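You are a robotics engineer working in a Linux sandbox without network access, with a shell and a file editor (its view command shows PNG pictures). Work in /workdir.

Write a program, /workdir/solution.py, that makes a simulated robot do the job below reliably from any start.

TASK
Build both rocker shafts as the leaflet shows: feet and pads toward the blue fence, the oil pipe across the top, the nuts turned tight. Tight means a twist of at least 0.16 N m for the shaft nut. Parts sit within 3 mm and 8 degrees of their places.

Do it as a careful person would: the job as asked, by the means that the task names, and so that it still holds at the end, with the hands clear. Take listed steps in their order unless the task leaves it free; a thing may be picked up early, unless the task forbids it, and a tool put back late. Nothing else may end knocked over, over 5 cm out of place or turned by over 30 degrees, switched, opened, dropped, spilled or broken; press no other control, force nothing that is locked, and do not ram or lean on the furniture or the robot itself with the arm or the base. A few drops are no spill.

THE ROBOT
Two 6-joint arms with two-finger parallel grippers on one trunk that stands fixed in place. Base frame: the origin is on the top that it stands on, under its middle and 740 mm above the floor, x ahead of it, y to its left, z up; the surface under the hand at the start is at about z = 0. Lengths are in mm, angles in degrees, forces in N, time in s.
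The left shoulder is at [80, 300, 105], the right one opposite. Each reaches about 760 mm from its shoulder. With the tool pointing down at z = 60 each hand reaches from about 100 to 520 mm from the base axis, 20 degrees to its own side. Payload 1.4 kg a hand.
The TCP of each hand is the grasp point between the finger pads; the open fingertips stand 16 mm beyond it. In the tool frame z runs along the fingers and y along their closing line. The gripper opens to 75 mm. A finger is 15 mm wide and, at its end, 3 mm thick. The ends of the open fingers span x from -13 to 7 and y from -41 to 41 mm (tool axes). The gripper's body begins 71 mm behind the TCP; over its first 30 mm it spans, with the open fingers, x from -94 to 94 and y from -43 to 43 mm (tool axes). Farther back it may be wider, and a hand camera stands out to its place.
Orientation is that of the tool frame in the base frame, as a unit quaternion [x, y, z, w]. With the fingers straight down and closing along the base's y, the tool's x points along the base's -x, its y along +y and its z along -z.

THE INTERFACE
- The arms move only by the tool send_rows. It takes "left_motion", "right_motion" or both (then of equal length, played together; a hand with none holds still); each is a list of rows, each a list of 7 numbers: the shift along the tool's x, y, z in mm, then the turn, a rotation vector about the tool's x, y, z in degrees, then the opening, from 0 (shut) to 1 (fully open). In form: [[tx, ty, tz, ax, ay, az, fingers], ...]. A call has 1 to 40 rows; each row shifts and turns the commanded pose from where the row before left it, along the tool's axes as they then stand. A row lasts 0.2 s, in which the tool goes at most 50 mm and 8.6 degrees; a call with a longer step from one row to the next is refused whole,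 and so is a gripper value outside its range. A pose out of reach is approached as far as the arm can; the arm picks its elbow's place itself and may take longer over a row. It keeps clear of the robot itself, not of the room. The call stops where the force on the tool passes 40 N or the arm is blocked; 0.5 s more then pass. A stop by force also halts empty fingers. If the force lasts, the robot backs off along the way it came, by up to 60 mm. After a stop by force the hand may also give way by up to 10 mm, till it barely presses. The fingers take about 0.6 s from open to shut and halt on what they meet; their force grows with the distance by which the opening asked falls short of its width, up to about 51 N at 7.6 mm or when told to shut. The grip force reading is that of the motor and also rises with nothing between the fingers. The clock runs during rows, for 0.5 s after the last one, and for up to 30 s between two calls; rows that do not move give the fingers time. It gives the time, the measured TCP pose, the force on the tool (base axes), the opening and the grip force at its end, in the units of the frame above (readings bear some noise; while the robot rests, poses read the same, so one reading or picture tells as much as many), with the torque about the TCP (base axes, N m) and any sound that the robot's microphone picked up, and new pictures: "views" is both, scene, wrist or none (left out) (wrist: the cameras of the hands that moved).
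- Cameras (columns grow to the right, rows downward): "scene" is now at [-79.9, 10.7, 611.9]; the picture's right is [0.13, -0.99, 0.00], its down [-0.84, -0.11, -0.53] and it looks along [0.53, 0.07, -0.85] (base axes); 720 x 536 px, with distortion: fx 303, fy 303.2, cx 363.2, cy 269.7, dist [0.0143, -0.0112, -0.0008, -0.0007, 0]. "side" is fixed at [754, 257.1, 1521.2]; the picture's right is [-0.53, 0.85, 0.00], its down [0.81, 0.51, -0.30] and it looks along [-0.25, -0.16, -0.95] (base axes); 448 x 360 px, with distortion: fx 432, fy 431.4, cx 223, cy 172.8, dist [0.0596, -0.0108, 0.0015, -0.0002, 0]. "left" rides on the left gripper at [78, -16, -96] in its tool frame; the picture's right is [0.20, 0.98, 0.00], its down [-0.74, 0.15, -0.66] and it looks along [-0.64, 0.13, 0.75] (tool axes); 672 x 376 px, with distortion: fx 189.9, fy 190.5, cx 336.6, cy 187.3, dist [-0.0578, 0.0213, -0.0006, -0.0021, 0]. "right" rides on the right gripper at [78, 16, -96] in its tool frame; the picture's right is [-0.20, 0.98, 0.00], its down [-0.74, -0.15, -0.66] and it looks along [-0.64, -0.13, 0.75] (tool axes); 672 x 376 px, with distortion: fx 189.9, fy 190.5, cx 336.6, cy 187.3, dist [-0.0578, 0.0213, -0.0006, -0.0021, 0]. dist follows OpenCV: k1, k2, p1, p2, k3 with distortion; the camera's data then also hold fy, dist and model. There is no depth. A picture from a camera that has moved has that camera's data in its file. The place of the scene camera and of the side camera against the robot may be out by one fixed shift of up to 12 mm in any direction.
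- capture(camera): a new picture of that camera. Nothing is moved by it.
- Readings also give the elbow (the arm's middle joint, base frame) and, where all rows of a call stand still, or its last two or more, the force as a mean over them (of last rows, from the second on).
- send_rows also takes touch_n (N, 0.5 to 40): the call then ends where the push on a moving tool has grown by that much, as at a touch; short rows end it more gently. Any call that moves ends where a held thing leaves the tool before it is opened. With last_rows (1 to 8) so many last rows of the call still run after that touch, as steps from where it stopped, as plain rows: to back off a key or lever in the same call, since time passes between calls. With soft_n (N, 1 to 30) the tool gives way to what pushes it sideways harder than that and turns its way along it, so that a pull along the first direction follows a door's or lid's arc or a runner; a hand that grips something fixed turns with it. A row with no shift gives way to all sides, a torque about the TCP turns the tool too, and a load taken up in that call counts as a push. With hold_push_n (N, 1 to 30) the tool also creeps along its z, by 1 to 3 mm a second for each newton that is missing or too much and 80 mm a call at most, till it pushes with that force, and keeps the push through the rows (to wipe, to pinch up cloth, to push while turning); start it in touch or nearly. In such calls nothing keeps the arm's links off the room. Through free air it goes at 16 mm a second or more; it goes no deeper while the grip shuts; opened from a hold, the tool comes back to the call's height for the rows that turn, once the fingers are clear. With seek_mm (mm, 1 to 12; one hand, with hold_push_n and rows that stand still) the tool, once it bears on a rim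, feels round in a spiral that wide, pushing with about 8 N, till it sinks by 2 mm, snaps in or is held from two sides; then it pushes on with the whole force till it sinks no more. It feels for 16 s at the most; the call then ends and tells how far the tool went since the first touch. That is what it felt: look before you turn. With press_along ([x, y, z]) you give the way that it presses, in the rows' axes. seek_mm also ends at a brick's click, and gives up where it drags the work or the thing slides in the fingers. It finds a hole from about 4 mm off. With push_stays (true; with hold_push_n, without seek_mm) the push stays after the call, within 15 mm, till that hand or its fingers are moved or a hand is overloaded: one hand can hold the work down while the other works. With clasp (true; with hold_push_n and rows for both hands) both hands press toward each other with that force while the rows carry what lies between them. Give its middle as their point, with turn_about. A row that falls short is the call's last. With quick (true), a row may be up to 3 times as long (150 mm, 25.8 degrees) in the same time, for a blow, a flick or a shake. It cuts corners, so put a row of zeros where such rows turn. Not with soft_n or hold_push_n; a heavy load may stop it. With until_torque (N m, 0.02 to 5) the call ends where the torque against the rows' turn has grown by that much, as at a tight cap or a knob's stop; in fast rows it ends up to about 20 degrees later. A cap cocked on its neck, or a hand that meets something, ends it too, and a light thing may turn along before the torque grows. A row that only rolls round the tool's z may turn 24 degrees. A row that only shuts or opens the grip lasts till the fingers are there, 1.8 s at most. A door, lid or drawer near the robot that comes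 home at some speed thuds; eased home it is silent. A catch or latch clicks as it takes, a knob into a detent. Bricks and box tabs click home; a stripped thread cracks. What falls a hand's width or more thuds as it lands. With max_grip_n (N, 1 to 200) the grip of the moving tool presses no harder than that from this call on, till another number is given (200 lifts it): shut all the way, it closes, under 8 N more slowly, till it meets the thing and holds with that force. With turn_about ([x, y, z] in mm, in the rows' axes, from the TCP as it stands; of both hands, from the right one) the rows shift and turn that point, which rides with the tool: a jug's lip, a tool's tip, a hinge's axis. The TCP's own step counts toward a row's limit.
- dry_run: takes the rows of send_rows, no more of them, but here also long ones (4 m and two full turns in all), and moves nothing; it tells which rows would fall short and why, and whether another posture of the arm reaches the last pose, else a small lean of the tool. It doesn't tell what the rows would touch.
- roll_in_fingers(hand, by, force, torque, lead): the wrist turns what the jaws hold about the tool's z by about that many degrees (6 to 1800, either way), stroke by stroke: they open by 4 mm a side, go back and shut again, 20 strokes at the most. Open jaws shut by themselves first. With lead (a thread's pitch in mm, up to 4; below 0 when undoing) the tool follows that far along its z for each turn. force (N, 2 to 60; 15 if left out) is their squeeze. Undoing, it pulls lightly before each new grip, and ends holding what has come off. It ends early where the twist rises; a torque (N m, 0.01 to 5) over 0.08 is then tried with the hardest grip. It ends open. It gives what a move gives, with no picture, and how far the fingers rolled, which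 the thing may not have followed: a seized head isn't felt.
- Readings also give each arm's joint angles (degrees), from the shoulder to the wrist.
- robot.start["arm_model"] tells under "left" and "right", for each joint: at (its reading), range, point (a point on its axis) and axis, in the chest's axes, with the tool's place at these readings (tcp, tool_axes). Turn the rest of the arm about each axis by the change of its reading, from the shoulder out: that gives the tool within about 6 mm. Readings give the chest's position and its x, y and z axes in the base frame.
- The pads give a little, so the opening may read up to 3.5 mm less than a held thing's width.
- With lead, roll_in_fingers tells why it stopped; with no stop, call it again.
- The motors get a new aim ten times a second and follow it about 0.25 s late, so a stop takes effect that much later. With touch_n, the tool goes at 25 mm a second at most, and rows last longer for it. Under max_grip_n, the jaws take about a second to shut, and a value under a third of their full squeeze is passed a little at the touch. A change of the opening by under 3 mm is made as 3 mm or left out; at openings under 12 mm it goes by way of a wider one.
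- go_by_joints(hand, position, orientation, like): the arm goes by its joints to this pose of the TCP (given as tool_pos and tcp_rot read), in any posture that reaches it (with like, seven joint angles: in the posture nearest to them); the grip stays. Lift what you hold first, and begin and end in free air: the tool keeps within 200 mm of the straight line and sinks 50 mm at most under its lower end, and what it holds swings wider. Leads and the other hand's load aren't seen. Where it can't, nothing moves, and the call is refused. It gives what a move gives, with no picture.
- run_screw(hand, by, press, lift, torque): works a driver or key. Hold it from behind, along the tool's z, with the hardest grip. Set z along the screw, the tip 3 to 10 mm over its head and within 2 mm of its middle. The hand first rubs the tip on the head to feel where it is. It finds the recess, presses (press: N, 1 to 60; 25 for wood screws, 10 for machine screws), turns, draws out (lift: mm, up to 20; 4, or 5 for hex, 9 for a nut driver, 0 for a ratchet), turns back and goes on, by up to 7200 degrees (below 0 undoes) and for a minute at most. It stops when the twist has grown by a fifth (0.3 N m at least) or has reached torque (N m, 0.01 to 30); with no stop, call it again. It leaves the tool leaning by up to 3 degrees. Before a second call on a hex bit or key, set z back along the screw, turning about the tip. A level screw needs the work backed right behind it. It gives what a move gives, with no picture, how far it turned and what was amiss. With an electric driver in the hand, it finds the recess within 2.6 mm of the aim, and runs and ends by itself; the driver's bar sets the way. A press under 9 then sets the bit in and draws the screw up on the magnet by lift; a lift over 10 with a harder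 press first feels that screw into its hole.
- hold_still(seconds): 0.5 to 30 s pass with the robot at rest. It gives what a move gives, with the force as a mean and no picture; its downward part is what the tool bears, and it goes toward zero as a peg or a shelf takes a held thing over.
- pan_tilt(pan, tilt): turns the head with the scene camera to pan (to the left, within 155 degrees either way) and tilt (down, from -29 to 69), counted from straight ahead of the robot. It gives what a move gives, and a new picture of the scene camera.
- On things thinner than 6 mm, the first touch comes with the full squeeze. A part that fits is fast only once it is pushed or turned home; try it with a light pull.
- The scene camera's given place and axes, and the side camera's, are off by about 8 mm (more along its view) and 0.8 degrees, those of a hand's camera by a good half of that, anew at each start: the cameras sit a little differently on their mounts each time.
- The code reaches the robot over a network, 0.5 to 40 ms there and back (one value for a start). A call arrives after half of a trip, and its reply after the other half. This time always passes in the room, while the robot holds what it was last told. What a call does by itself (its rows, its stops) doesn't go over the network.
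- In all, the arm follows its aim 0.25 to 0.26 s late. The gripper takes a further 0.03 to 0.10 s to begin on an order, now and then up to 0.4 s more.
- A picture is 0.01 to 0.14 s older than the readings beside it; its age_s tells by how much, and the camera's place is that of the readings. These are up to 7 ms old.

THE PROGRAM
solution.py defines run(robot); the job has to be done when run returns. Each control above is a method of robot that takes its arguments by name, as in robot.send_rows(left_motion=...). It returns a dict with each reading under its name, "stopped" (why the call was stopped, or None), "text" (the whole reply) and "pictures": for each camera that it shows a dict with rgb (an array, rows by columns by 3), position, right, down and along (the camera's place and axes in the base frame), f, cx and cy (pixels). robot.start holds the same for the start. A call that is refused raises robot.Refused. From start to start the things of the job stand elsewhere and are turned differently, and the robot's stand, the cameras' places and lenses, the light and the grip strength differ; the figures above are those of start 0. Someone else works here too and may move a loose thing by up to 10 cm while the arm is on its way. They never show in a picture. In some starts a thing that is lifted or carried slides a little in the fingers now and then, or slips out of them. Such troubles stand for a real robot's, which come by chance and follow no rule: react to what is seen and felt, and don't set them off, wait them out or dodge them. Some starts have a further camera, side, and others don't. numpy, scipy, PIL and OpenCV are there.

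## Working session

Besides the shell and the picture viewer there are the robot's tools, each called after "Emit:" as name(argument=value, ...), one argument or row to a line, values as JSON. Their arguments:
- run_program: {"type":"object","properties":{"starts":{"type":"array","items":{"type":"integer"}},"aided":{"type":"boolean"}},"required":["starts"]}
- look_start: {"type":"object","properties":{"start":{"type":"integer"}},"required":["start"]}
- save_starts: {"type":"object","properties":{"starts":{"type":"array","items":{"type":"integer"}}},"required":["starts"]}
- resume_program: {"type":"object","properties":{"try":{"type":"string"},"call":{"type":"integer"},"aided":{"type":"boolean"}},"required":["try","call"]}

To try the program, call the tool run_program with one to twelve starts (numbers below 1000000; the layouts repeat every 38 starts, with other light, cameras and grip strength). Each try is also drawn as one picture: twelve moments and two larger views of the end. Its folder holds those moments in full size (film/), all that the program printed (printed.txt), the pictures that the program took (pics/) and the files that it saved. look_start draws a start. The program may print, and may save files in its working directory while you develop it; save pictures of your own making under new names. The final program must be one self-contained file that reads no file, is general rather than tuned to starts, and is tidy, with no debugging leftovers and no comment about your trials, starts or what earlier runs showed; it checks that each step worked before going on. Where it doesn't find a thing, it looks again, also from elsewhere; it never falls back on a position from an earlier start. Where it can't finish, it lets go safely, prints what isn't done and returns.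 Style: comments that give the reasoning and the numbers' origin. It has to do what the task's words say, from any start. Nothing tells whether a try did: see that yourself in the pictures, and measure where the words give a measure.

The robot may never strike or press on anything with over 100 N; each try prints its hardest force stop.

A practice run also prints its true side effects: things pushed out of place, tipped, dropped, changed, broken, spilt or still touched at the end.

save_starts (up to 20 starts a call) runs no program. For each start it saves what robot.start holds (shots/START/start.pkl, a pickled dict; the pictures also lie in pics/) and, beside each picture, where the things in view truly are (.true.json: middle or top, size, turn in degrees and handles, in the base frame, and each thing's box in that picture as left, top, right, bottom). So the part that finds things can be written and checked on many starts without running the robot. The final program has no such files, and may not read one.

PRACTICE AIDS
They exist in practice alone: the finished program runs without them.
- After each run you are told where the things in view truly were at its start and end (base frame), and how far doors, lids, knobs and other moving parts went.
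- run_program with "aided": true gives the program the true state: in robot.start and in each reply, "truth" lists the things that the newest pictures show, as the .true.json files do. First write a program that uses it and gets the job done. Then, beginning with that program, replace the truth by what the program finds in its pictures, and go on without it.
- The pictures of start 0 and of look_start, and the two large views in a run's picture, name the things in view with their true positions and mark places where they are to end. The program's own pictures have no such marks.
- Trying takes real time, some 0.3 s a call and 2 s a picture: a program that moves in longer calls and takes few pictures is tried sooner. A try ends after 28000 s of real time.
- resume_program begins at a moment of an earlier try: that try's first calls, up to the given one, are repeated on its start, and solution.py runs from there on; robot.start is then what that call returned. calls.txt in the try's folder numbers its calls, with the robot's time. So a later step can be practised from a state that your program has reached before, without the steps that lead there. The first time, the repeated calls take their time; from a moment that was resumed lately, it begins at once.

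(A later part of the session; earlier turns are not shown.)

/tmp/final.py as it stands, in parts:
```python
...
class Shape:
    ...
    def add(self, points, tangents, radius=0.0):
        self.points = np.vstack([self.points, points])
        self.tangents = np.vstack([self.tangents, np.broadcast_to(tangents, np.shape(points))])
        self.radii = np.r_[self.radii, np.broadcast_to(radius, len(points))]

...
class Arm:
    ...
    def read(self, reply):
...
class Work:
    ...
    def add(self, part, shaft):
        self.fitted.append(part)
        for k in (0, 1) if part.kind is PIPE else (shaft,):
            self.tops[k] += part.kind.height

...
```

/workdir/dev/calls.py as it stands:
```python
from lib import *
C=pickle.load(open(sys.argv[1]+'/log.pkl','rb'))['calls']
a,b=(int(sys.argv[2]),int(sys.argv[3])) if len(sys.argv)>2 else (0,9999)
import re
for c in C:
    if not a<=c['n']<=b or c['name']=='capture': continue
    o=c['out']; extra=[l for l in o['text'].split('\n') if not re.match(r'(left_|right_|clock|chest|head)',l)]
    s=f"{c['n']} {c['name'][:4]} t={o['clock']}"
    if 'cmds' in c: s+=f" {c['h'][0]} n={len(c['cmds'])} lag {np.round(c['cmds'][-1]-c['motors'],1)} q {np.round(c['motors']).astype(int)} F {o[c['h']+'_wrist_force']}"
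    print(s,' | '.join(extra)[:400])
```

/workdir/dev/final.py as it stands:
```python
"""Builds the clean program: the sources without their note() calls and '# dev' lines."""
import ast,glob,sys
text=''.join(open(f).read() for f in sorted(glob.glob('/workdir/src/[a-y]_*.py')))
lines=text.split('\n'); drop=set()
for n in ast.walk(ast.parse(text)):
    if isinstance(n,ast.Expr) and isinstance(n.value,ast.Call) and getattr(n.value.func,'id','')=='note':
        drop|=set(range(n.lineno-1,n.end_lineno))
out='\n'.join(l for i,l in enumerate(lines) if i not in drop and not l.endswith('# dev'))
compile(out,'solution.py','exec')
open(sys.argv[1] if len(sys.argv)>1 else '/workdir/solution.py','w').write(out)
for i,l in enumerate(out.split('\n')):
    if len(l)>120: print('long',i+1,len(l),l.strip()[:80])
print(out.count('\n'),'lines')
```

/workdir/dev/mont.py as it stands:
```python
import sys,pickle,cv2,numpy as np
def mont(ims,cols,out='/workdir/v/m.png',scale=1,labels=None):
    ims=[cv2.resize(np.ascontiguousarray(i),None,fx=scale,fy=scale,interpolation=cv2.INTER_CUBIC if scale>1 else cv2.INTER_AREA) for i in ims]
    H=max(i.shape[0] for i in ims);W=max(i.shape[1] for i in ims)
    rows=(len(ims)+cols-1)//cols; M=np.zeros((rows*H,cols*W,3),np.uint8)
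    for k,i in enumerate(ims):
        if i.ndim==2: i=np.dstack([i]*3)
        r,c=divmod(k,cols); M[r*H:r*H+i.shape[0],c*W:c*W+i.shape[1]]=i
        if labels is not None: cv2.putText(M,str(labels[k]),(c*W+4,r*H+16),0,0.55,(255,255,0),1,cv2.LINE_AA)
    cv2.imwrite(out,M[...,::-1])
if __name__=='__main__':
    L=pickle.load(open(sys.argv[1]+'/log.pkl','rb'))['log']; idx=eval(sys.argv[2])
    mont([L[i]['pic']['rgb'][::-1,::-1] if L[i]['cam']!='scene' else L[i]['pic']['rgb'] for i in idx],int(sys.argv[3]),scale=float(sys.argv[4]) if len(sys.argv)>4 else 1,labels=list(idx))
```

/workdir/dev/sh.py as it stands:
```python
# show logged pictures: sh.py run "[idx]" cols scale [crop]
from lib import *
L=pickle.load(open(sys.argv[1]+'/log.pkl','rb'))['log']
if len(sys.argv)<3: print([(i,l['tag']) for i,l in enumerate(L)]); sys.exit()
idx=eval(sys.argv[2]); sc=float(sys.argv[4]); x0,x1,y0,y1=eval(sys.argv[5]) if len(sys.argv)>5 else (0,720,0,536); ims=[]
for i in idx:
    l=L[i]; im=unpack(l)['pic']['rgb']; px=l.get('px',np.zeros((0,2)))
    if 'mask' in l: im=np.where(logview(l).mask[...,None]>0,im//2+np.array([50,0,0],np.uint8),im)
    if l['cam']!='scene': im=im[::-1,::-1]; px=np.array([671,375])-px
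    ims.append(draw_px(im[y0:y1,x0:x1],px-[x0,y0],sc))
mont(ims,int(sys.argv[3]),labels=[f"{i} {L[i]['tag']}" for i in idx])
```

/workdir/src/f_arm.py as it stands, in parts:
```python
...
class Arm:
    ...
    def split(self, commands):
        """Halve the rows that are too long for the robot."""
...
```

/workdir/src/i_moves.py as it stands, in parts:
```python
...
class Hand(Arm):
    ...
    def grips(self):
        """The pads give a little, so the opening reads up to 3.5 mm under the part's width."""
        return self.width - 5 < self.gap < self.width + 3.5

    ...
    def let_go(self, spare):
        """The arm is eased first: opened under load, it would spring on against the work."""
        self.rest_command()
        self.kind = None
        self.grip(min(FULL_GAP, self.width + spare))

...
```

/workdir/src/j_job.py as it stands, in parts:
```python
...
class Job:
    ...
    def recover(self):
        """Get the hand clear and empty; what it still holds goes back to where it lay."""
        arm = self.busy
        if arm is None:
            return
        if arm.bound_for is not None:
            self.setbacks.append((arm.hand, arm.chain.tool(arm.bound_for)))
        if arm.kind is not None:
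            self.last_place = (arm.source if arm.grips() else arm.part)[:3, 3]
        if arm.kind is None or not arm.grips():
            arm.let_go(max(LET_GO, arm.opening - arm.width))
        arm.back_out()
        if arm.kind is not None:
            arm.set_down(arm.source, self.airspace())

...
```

```bash
cd /workdir/dev; export OMP_NUM_THREADS=1; python calls.py ../runs/043_start493 631 646 | cut -c1-150; cd ../runs; grep -v "fixture \|lookout\|survey" 043_start493/notes.txt | awk '$1>=639 && $1<=720' | cut -c1-170 | head -40; echo ...; grep -v "fixture \|lookout\|survey\|found $" 043_start493/notes.txt | awk '$1>=940 && $1<=1090' | cut -c1-170 | grep -v "stroke\|tight" | head -40; cd ../dev; python sh.py ../runs/043_start493 "[149,150,153,154]" 2 1
```

```text
632 send t=1443.1 l n=2 lag [-0.5 -0.8  0.4 -0.7  0.5  0.4] q [-18   1  85  72   9  15] F [3.4, -0.9, 3.2] left joints allow a turn about the tool's z
633 send t=1449.9 l n=30 lag [ 0.2  0.9  0.7 -0.8  0.6  0.6] q [ 81   0 118  46  23  45] F [0.6, -0.8, 2.4] left joints allow a turn about the tool's 
635 send t=1452.9 l n=11 lag [-0.5  0.8  0.7 -0.7 -0.8 -0.8] q [ 78   6 124  34  21  41] F [-1.3, 0.4, 1.8] left joints allow a turn about the tool's 
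637 send t=1454.2 l n=3 lag [-0.5  0.7  0.6 -0.8 -1.  -0.9] q [ 78   7 124  34  21  41] F [-0.9, -0.2, 2.5] left joints allow a turn about the tool's 
638 send t=1455.2 left joints allow a turn about the tool's z of: [70.0, -170.0] | stops so far: 1, the hardest at 40 N | stopped in row 2 (left hand)
639 go_b t=1455.9 l n=2 lag [-0.6  1.   0.5 -0.1 -0.9 -0.7] q [ 78   7 124  33  21  41] F [-0.3, 0.2, -0.9] stops so far: 1, the hardest at 40 N
640 go_b t=1456.7 stops so far: 1, the hardest at 40 N
641 send t=1457.6 l n=2 lag [-0. -0.  0. -0. -0. -0.] q [ 79   7 124  33  21  41] F [-0.6, -0.5, 0.4] left joints allow a turn about the tool's z of: 
642 send t=1460.1 l n=10 lag [ 0.4 -1.1 -1.1  0.7  0.9  0.7] q [ 80   2 118  46  22  45] F [1.7, -0.9, -3.5] left joints allow a turn about the tool's
643 send t=1465.0 l n=22 lag [ 0.1 -1.  -0.9  0.4 -0.5 -0.7] q [100 -10 100  85   0   0] F [0.8, 0.3, -2.8] left joints allow a turn about the tool's 
644 go_b t=1465.8 stops so far: 1, the hardest at 40 N
645 send t=1473.5 l n=36 lag [-0.5 -0.3  0.   0.7 -0.3 -0.4] q [  0 -30  89  83   0   0] F [0.9, 2.5, 0.2] left joints allow a turn about the tool's z
646 go_b t=1474.3 stops so far: 1, the hardest at 40 N
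 639 p150 TROUBLE the left arm was stopped: stopped in row 2 (left hand): the force on the tool passed its limit at 40 N (the readings are from after the stop); the comma
 656 p155   found nut(210,184)1.03
 656 p155   found nut(215,183)1.06
 656 p155   found nut(206,186)1.08
 656 p155   found nut(220,186)1.05
 656 p155   found
 662 p157 examine nut [337.9 276.1  11.7] 8.00
 662 p157   found
 662 p157   found
 666 p159 examine nut [338.8 236.1  11.7] 8.00
 666 p159   found
 666 p159   found
 668 p160   found
 670 p161   found
 672 p162   found
 674 p163   found
 676 p164   found
 678 p165   found
 680 p166   found
 682 p167   found
 684 p168   found
 686 p169   found
 688 p170   found
 690 p171   found nut(211,183)1.00
 692 p172   found
 694 p173   found
 699 p175 examine nut [260. 230.   0.] 8.00
 699 p175   found
 699 p175   found nut(209,183)1.19
 699 p175 plan nut [21]
 703 p177 examine nut [209.5 183.1   0. ] 36.97 at [210.1 183.6   0. ] lean 0.00 yaw -174.70 [7.3 0.  0. ]
 703 p177   found nut(210,183)1.28
 703 p177   found nut(210,183)1.16
 703 p177 plan nut [21]
 703 p177   chosen 21.00 left [210.1 183.6] pitch 30 heading -0.00 to [346.9 321.3] -28.76 drop 0.00
 706 p178   see nut [ 0.1 -0.   0.2 -0.   0.   0.   0.8  1.5  0.8] 0.69 colour 0.00
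 708 p179   see nut [-0.2 -0.2 -0.2  0.  -0.  -0.  -1.1 -0.3 -0.1] 0.59 colour False
 709 p179   grasp off [-0.2  0.5  1.8 -0.2 -0.1 -0.1]
 710 p179   gap 18.10
 712 p180   load [-1.2  0.4 -1.9 -0.1  0.1  1.1] 0.58 5.73 slid [ 0.1  0.1 -0.2 -0.   0.   0.2] 0.57 5.54
...
 940 p219   found
 942 p220   found
 944 p221   found
 944 p221 TROUBLE no nut is in sight
 961 p226   found nut(252,231)0.60
 961 p226   found nut(256,230)0.66
 961 p226   found
 961 p226   found
 961 p226   found
 966 p228 examine nut [337.9 276.1  11.7] 8.00
 966 p228   found
 966 p228   found
 970 p230 examine nut [338.8 236.1  11.7] 8.00
 970 p230   found
 970 p230   found
 973 p231   found
 975 p232   found
 977 p233   found
 979 p234   found
 981 p235   found
 983 p236   found
 985 p237   found
 987 p238   found
 989 p239   found
 991 p240   found
 993 p241   found
 995 p242   found
 998 p243   found
1001 p244   found
1005 p246 examine nut [255. 220.   0.] 11.16 at [241.9 223.   13.1] lean 97.57 yaw -44.18 [5.2 0.  0. ]
1005 p246   found
1005 p246   found
1005 p246 plan nut [None]
1005 p246   shift -3.33 left [241.9 223. ] lean 97.57 tool [ 0.2 -0.5 -0.8] at [-10.2 -15.8   8.3] skew [ 1.8  3.1 -2.9] gap 39.00 to [ 208.7 -120.     4.9] lean 34.83
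1008 p247   see nut [-0.  -0.   0.  -0.   0.  -0.  -1.7 -0.5  2.5] 0.51 colour False
1011 p248   see nut [ 0.1 -0.1  0.   0.  -0.  -0.   0.1  0.7 -1.1] 0.60 colour False
1013 p248   grasp off [-0.7 -0.4 -0.3 -0.1  0.1  0.3]
1014 p248   gap 17.90
1018 p248   set down [ 1.8 -0.1  4.3  0.  -0.8 -0.2]
1026 p250 examine nut [ 215.8 -119.8    0. ] 30.99 at [ 217.7 -119.3    0. ] lean 0.00 yaw 55.91 [6.5 0.  0. ]
```

View /workdir/v/m.png

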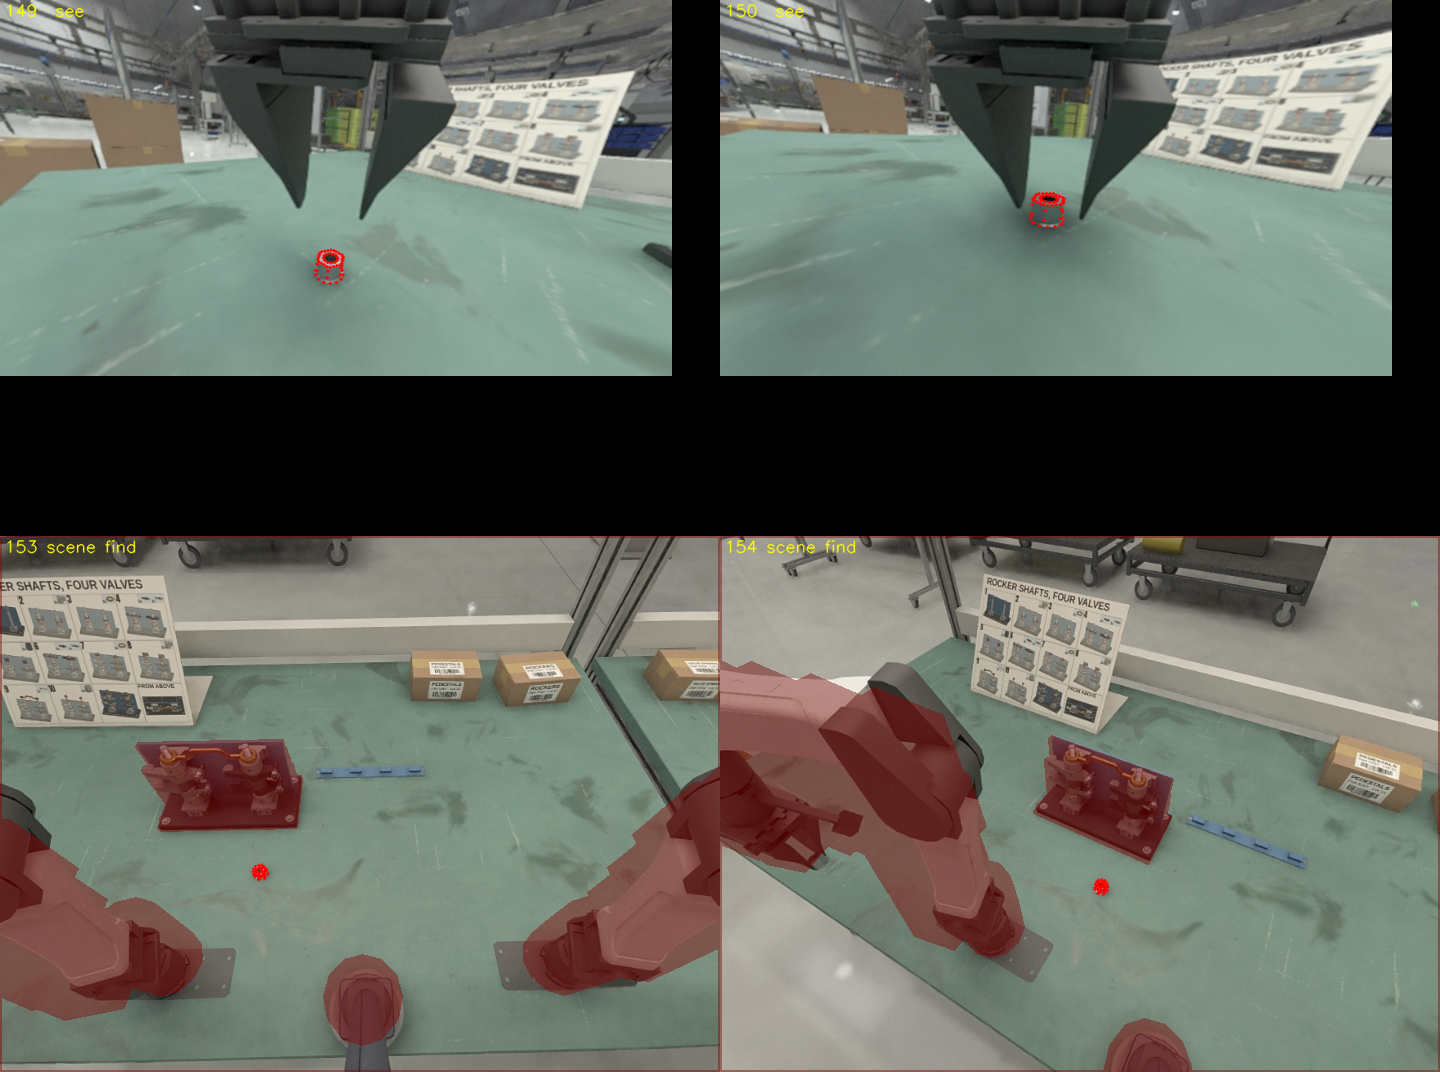

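```bash
cd /workdir/dev; export OMP_NUM_THREADS=1; cat > q_tmp.py <<'EOF'
from lib import *
C=pickle.load(open('../runs/043_start493/log.pkl','rb'))['calls']
for c in C:
    if 637<=c['n']<=643 and 'left_finger_gap' in c['out']:
        o=c['out']; print(c['n'],c['name'],o['clock'],o['left_tool_pos'],'gap',o['left_finger_gap'],o['left_grip_force'],o['left_wrist_force'],[l for l in o['text'].split('\n') if 'sound' in l or 'thud' in l or 'hear' in l])
print([(c['n'],l) for c in C if 600<c['n']<720 for l in c['out']['text'].split('\n') if 'sound' in l or 'thud' in l or 'hear' in l])
EOF
python q_tmp.py; rm q_tmp.py; python sh.py ../runs/043_start493 "[151,156,158,174]" 2 1
```

```text
637 send_rows 1454.2 [154.4, 593.9, 12.2] gap 39.0 0.1 [-0.9, -0.2, 2.5] []
638 send_rows 1455.2 [154.7, 596.2, 13.2] gap 17.9 54.1 [-1.0, -0.3, 0.3] []
639 go_by_joints 1455.9 [154.4, 596.2, 13.2] gap 17.9 54.4 [-0.3, 0.2, -0.9] []
640 go_by_joints 1456.7 [154.3, 596.3, 13.2] gap 17.9 53.6 [-0.4, -0.3, -0.7] []
641 send_rows 1457.6 [154.2, 596.3, 13.2] gap 18.3 23.4 [-0.6, -0.5, 0.4] []
642 send_rows 1460.1 [144.4, 590.6, 59.4] gap 18.3 22.8 [1.7, -0.9, -3.5] []
643 send_rows 1465.0 [24.3, 493.3, 183.0] gap 18.5 23.6 [0.8, 0.3, -2.8] []
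[]
```

View /workdir/v/m.png

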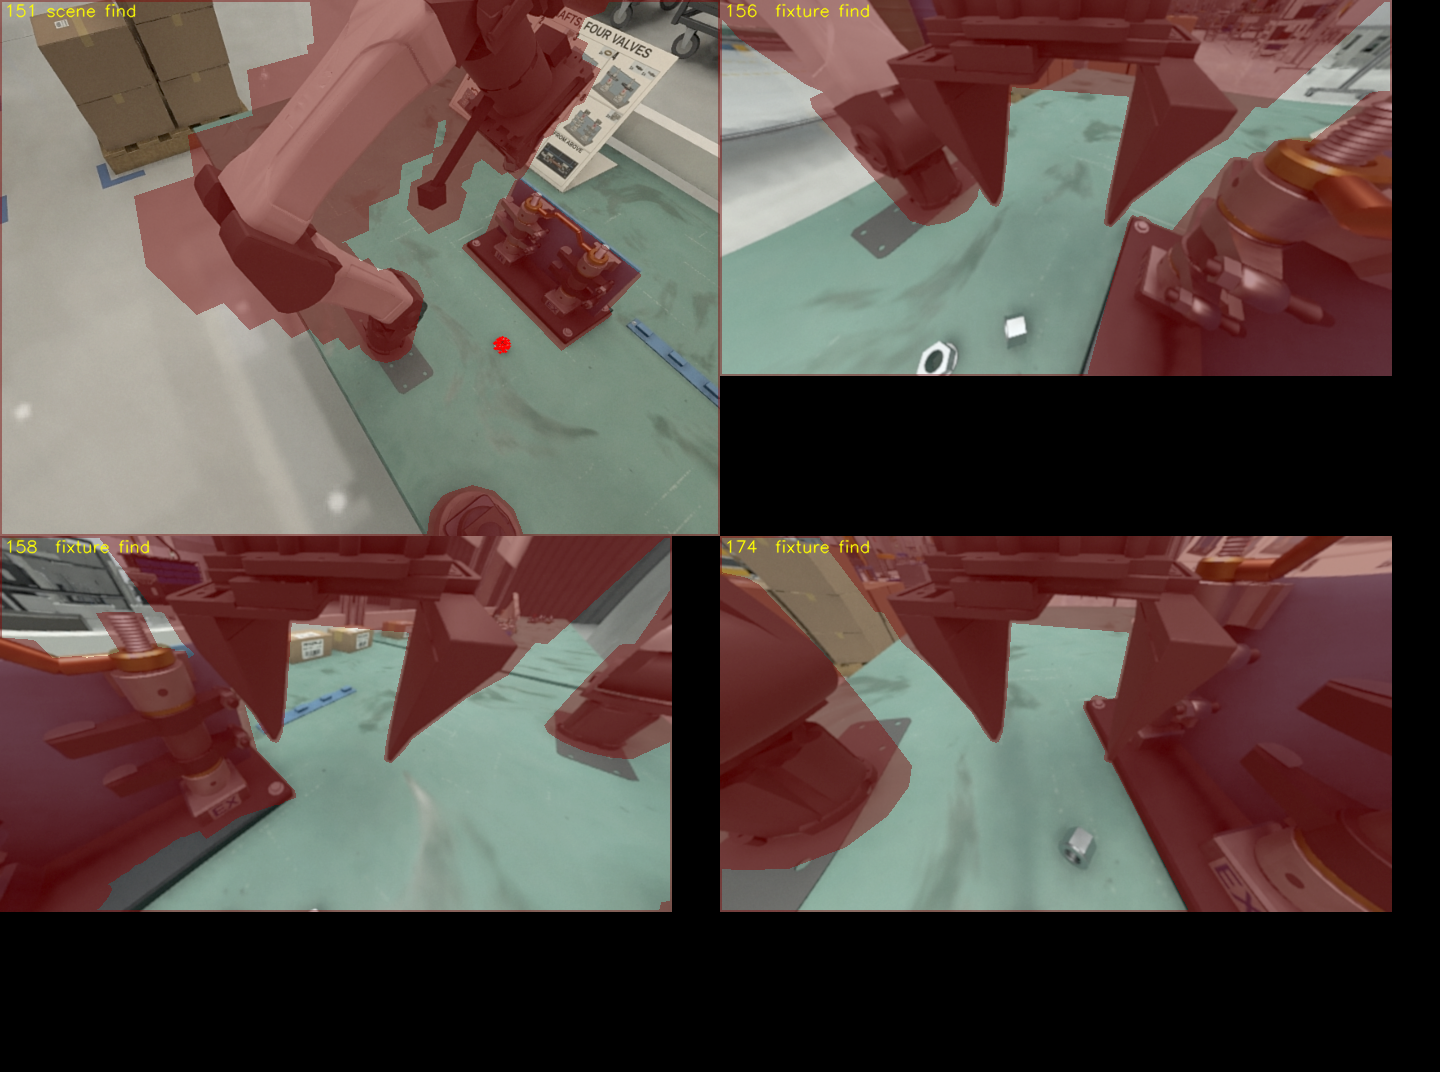

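```bash
cd /workdir/dev; export OMP_NUM_THREADS=1; ./px <<'EOF'
sub('src/j_job.py','''        if arm.kind is None or not arm.grips():
            arm.let_go(''','''        if arm.kind is None or not arm.grips():
            if arm.opening == 0:    # a stop may have come just as the fingers shut on a part
                arm.width = max(arm.width, arm.gap)
            arm.let_go(''')
EOF
grep -v "found\|fixture \|lookout" ../runs/043_start457/notes.txt | awk '$1>=612 && $1<=700' | grep "see ped\|load\|seated" | cut -c1-60
cat > q_tmp.py <<'EOF'
from lib import *
import cv2,re
run='../runs/043_start457'
L=pickle.load(open(run+'/log.pkl','rb'))['log']
idx=[144,145,146,150,155,156,157,160]
out=[]
for i in idx:
    l=L[i]; im=cv2.imdecode(l['pic']['jpg'],1)[...,::-1]
    px=l.get('px'); c=px[-60:].mean(0).astype(int) if i in (144,145,150,155,156,160) else np.array([345,215])
    x0,y0=np.clip(c[0]-60,0,672-120),np.clip(c[1]-60,0,376-120)
    t=cv2.resize(np.ascontiguousarray(im[y0:y0+120,x0:x0+120]),None,fx=3,fy=3,interpolation=cv2.INTER_CUBIC); cv2.putText(t,str(i),(4,18),0,0.6,(0,255,255),1); out.append(t)
cv2.imwrite('/workdir/v/m.png',np.vstack([np.hstack(out[:4]),np.hstack(out[4:])]))
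EOF
python q_tmp.py; rm q_tmp.py
```

```text
 617 p144   see pedestal [ 0.1  0.   0.3 -0.   0.   0.  -0.8
 619 p145   see pedestal [ 0.   0.   0.  -0.   0.   0.   0. 
 622 p146   load [ 0.6 -0.1 -0.  -0.1 -0.4 -0.4] 0.69 12.37 
 624 p147   load [ 0.3  0.1 -0.2 -0.   2.8  0.6] 0.68 12.48 
 628 p148   load [-0.1 -0.1 -0.4  0.   1.4  0.3] 0.73 14.65 
 633 p149   load [-0.1  0.  -0.2  0.   1.4  1. ] 0.69 13.09 
 643 p150   seated pedestal 126.00 [ 0.2 -0.5  1.   0.9] 0.7
 647 p151   see pedestal [-0.2  0.   0.5  0.   0.  -0.  -0. 
 650 p152   see pedestal [-0.2  0.1  0.7 -0.   0.  -0.   0.1
 673 p155   see pedestal [ 0.1  0.   0.2  0.   0.  -0.  -0.1
 675 p156   see pedestal [ 0.  -0.1 -0.2 -0.  -0.   0.  -0.1
 678 p157   load [ 1.1 -0.  -0.4 -0.1  0.7  0.4] 0.65 11.28 
 680 p158   load [ 0.1 -0.   0.2  0.  -0.2 -0.4] 0.68 12.28 
 686 p159   load [-0.4 -0.   0.  -0.   0.4  0. ] 0.63 9.98 s
 697 p160   seated pedestal 126.00 [ 0.1 -0.8  1.1  0.9] 0.8
```

View /workdir/v/m.png

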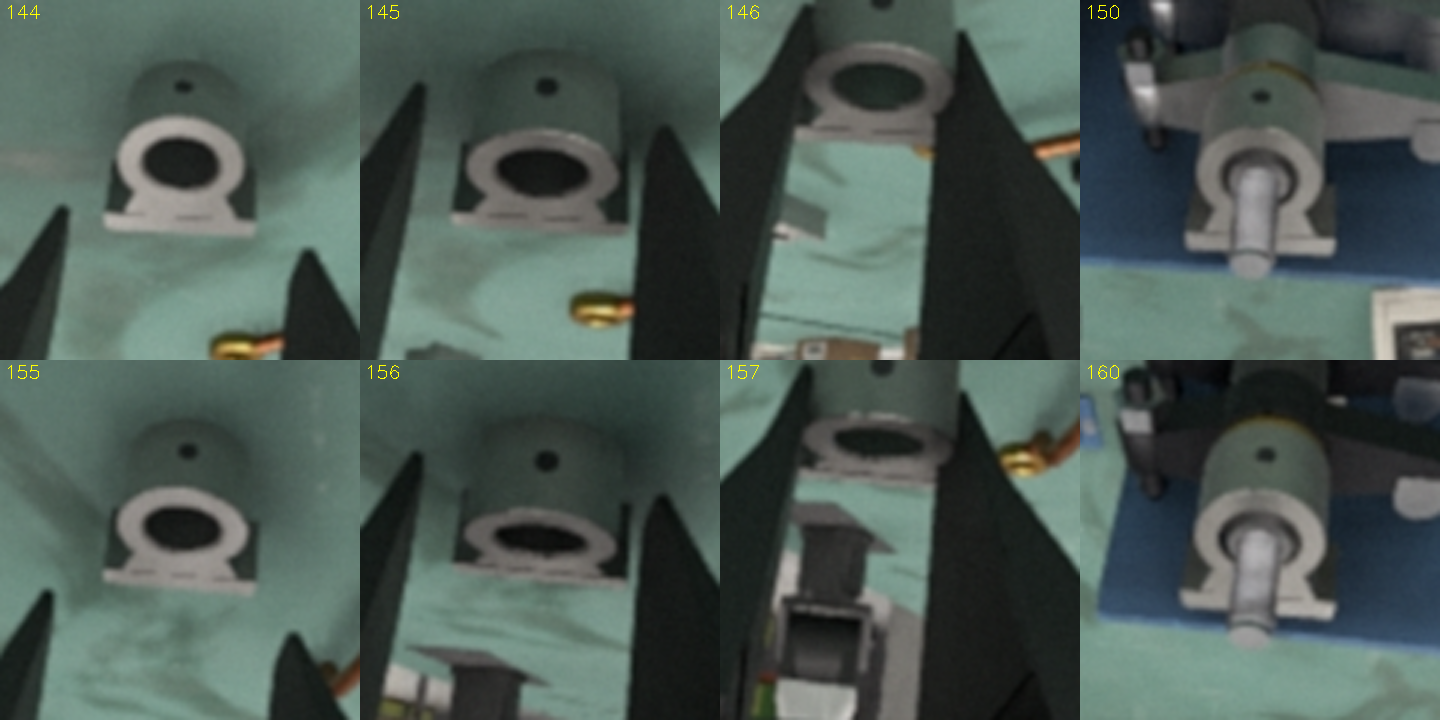

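```bash
cd /workdir/dev; python final.py; cd ..; grep -n -i -E "note\(|# dev|trial|\bstart [0-9]|earlier|\brun [0-9]|open\(|pickle|debug|todo|truth|\.features" solution.py; python - <<'EOF'
import ast,re
src=open('/workdir/solution.py').read(); t=ast.parse(src)
names=set()
for n in ast.walk(t):
    if isinstance(n,(ast.FunctionDef,ast.ClassDef)): names.add(n.name)
for n in t.body:
    if isinstance(n,ast.Assign):
        for x in ast.walk(n):
            if isinstance(x,ast.Name) and isinstance(x.ctx,ast.Store): names.add(x.id)
    if isinstance(n,(ast.Import,ast.ImportFrom)): names|={a.asname or a.name for a in n.names}
print('unused:',[n for n in names if len(re.findall(r'\b%s\b'%re.escape(n),src))<2])
EOF
grep -n -E '^\s*#|"""' src/d_vision.py src/e_room.py | cut -d: -f3- | cut -c1-130 | head -90
```

```text
2740 lines
unused: []
# ----------------------------------------------------------------------------
# Pictures, and the fitting of shapes to their edges.
# ----------------------------------------------------------------------------
    """A picture. frame is the camera's pose as read; mask marks where the robot is in the way."""
        # Logarithms make edges independent of the light's strength and colour. The channels are
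        # brightness, red against green and blue against green; 25 damps the grain in the dark.
        """Where points of the camera's frame are in the picture."""
        """Where the rays through these pixels meet the height z."""
        """Mask the convex hull of points of the camera's frame."""
        """Mask things that stand on the bench."""
        """A copy in which these things are masked."""
        """The edges' direction as a doubled angle, of length near 1 on any clear edge."""
        """The three strongest edges along each normal: their offsets (px) and strengths."""
    """The image's values at pixels[..., 2]."""
    """Fits a shape's pose in the camera's frame, frame_of(x), to the edges of a view.
    """
        """The edge points in sight, their pixels and their normals in the picture."""
        """Try poses drawn from the prior on blurred edges, ever closer round the best."""
        """Gauss-Newton steps; each point is drawn to the edges within a shrinking width (px)."""
            # Neighbouring points err alike, so each counts as if it were twice as far off.
        """About how many pixels of edge the pose explains, less those that it wrongly expects."""
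    """The hand camera's pose in the tool frame, as the readings have it."""
    """Where the camera truly sits on the hand, from the outline of the open fingers."""
    """Masks of the bench's green, the fence's blue and what is dark."""
    """From a head camera picture: how well the fixture's edges are met, its pose, and the camera's error."""
    # Probes: blue on the fence's face, dark on the plate before it, green round the plate.
    # Free: the fixture's x, y and yaw, and the camera's own error (8 mm, 0.8 degrees).
# ----------------------------------------------------------------------------
# The room: what the arms must keep clear of, and ways through it.
# ----------------------------------------------------------------------------
    """Something that stands on the bench: a rectangle of the frame, widened by radius."""
    """The signed distance from a corner, for points that lie a and b outside its two faces."""
    """The distance from the nearest block for each of balls[..., (x, y, z, radius)]."""
    """Both fingers as small balls (x, y, z, radius) along their edges, in the tool frame."""
    """Balls of the shut fingers at this opening, or at each of these openings."""
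    """The gripper's body (x from -94 to 8, y within 43, from z = -71 back), camera and wrist."""
    """Balls of a frame (or of a stack of frames) in the frame above it."""
    """The gripper's body, then the links, in the arm's own frame."""
    # The motor of the wrist's yaw stands out along that joint's axis.
    """The distances of balls[n, m] from the segments a[n] to b[n]."""
# The robot won't let a hand come as near to the arms' bases as it could; these bounds are dry_run's.
    """The distance from the upper arm of this parked arm, and from its shoulder's motor."""
    """Blocks on the bench. big(balls) tells the distance from the large things round it, and
    setbacks are the (hand, pose) pairs from which something has gone wrong."""
        """What is taken off the mark of poses within about 30 mm and 20 degrees of a setback."""
        """How far the gripper's body and the arm keep from the room and from the robot."""
        """How far the fingers, or what they hold, keep from the room and from the robot."""
    """Joint postures from start to goal with clear straight joint moves between them, or None.
    """
    # Stops on the way: the ends raised and drawn in, and postures scattered round the direct line.
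    """The plate and its bolts, the fence with the ribs behind it (as steps), the shafts' blocks."""
```

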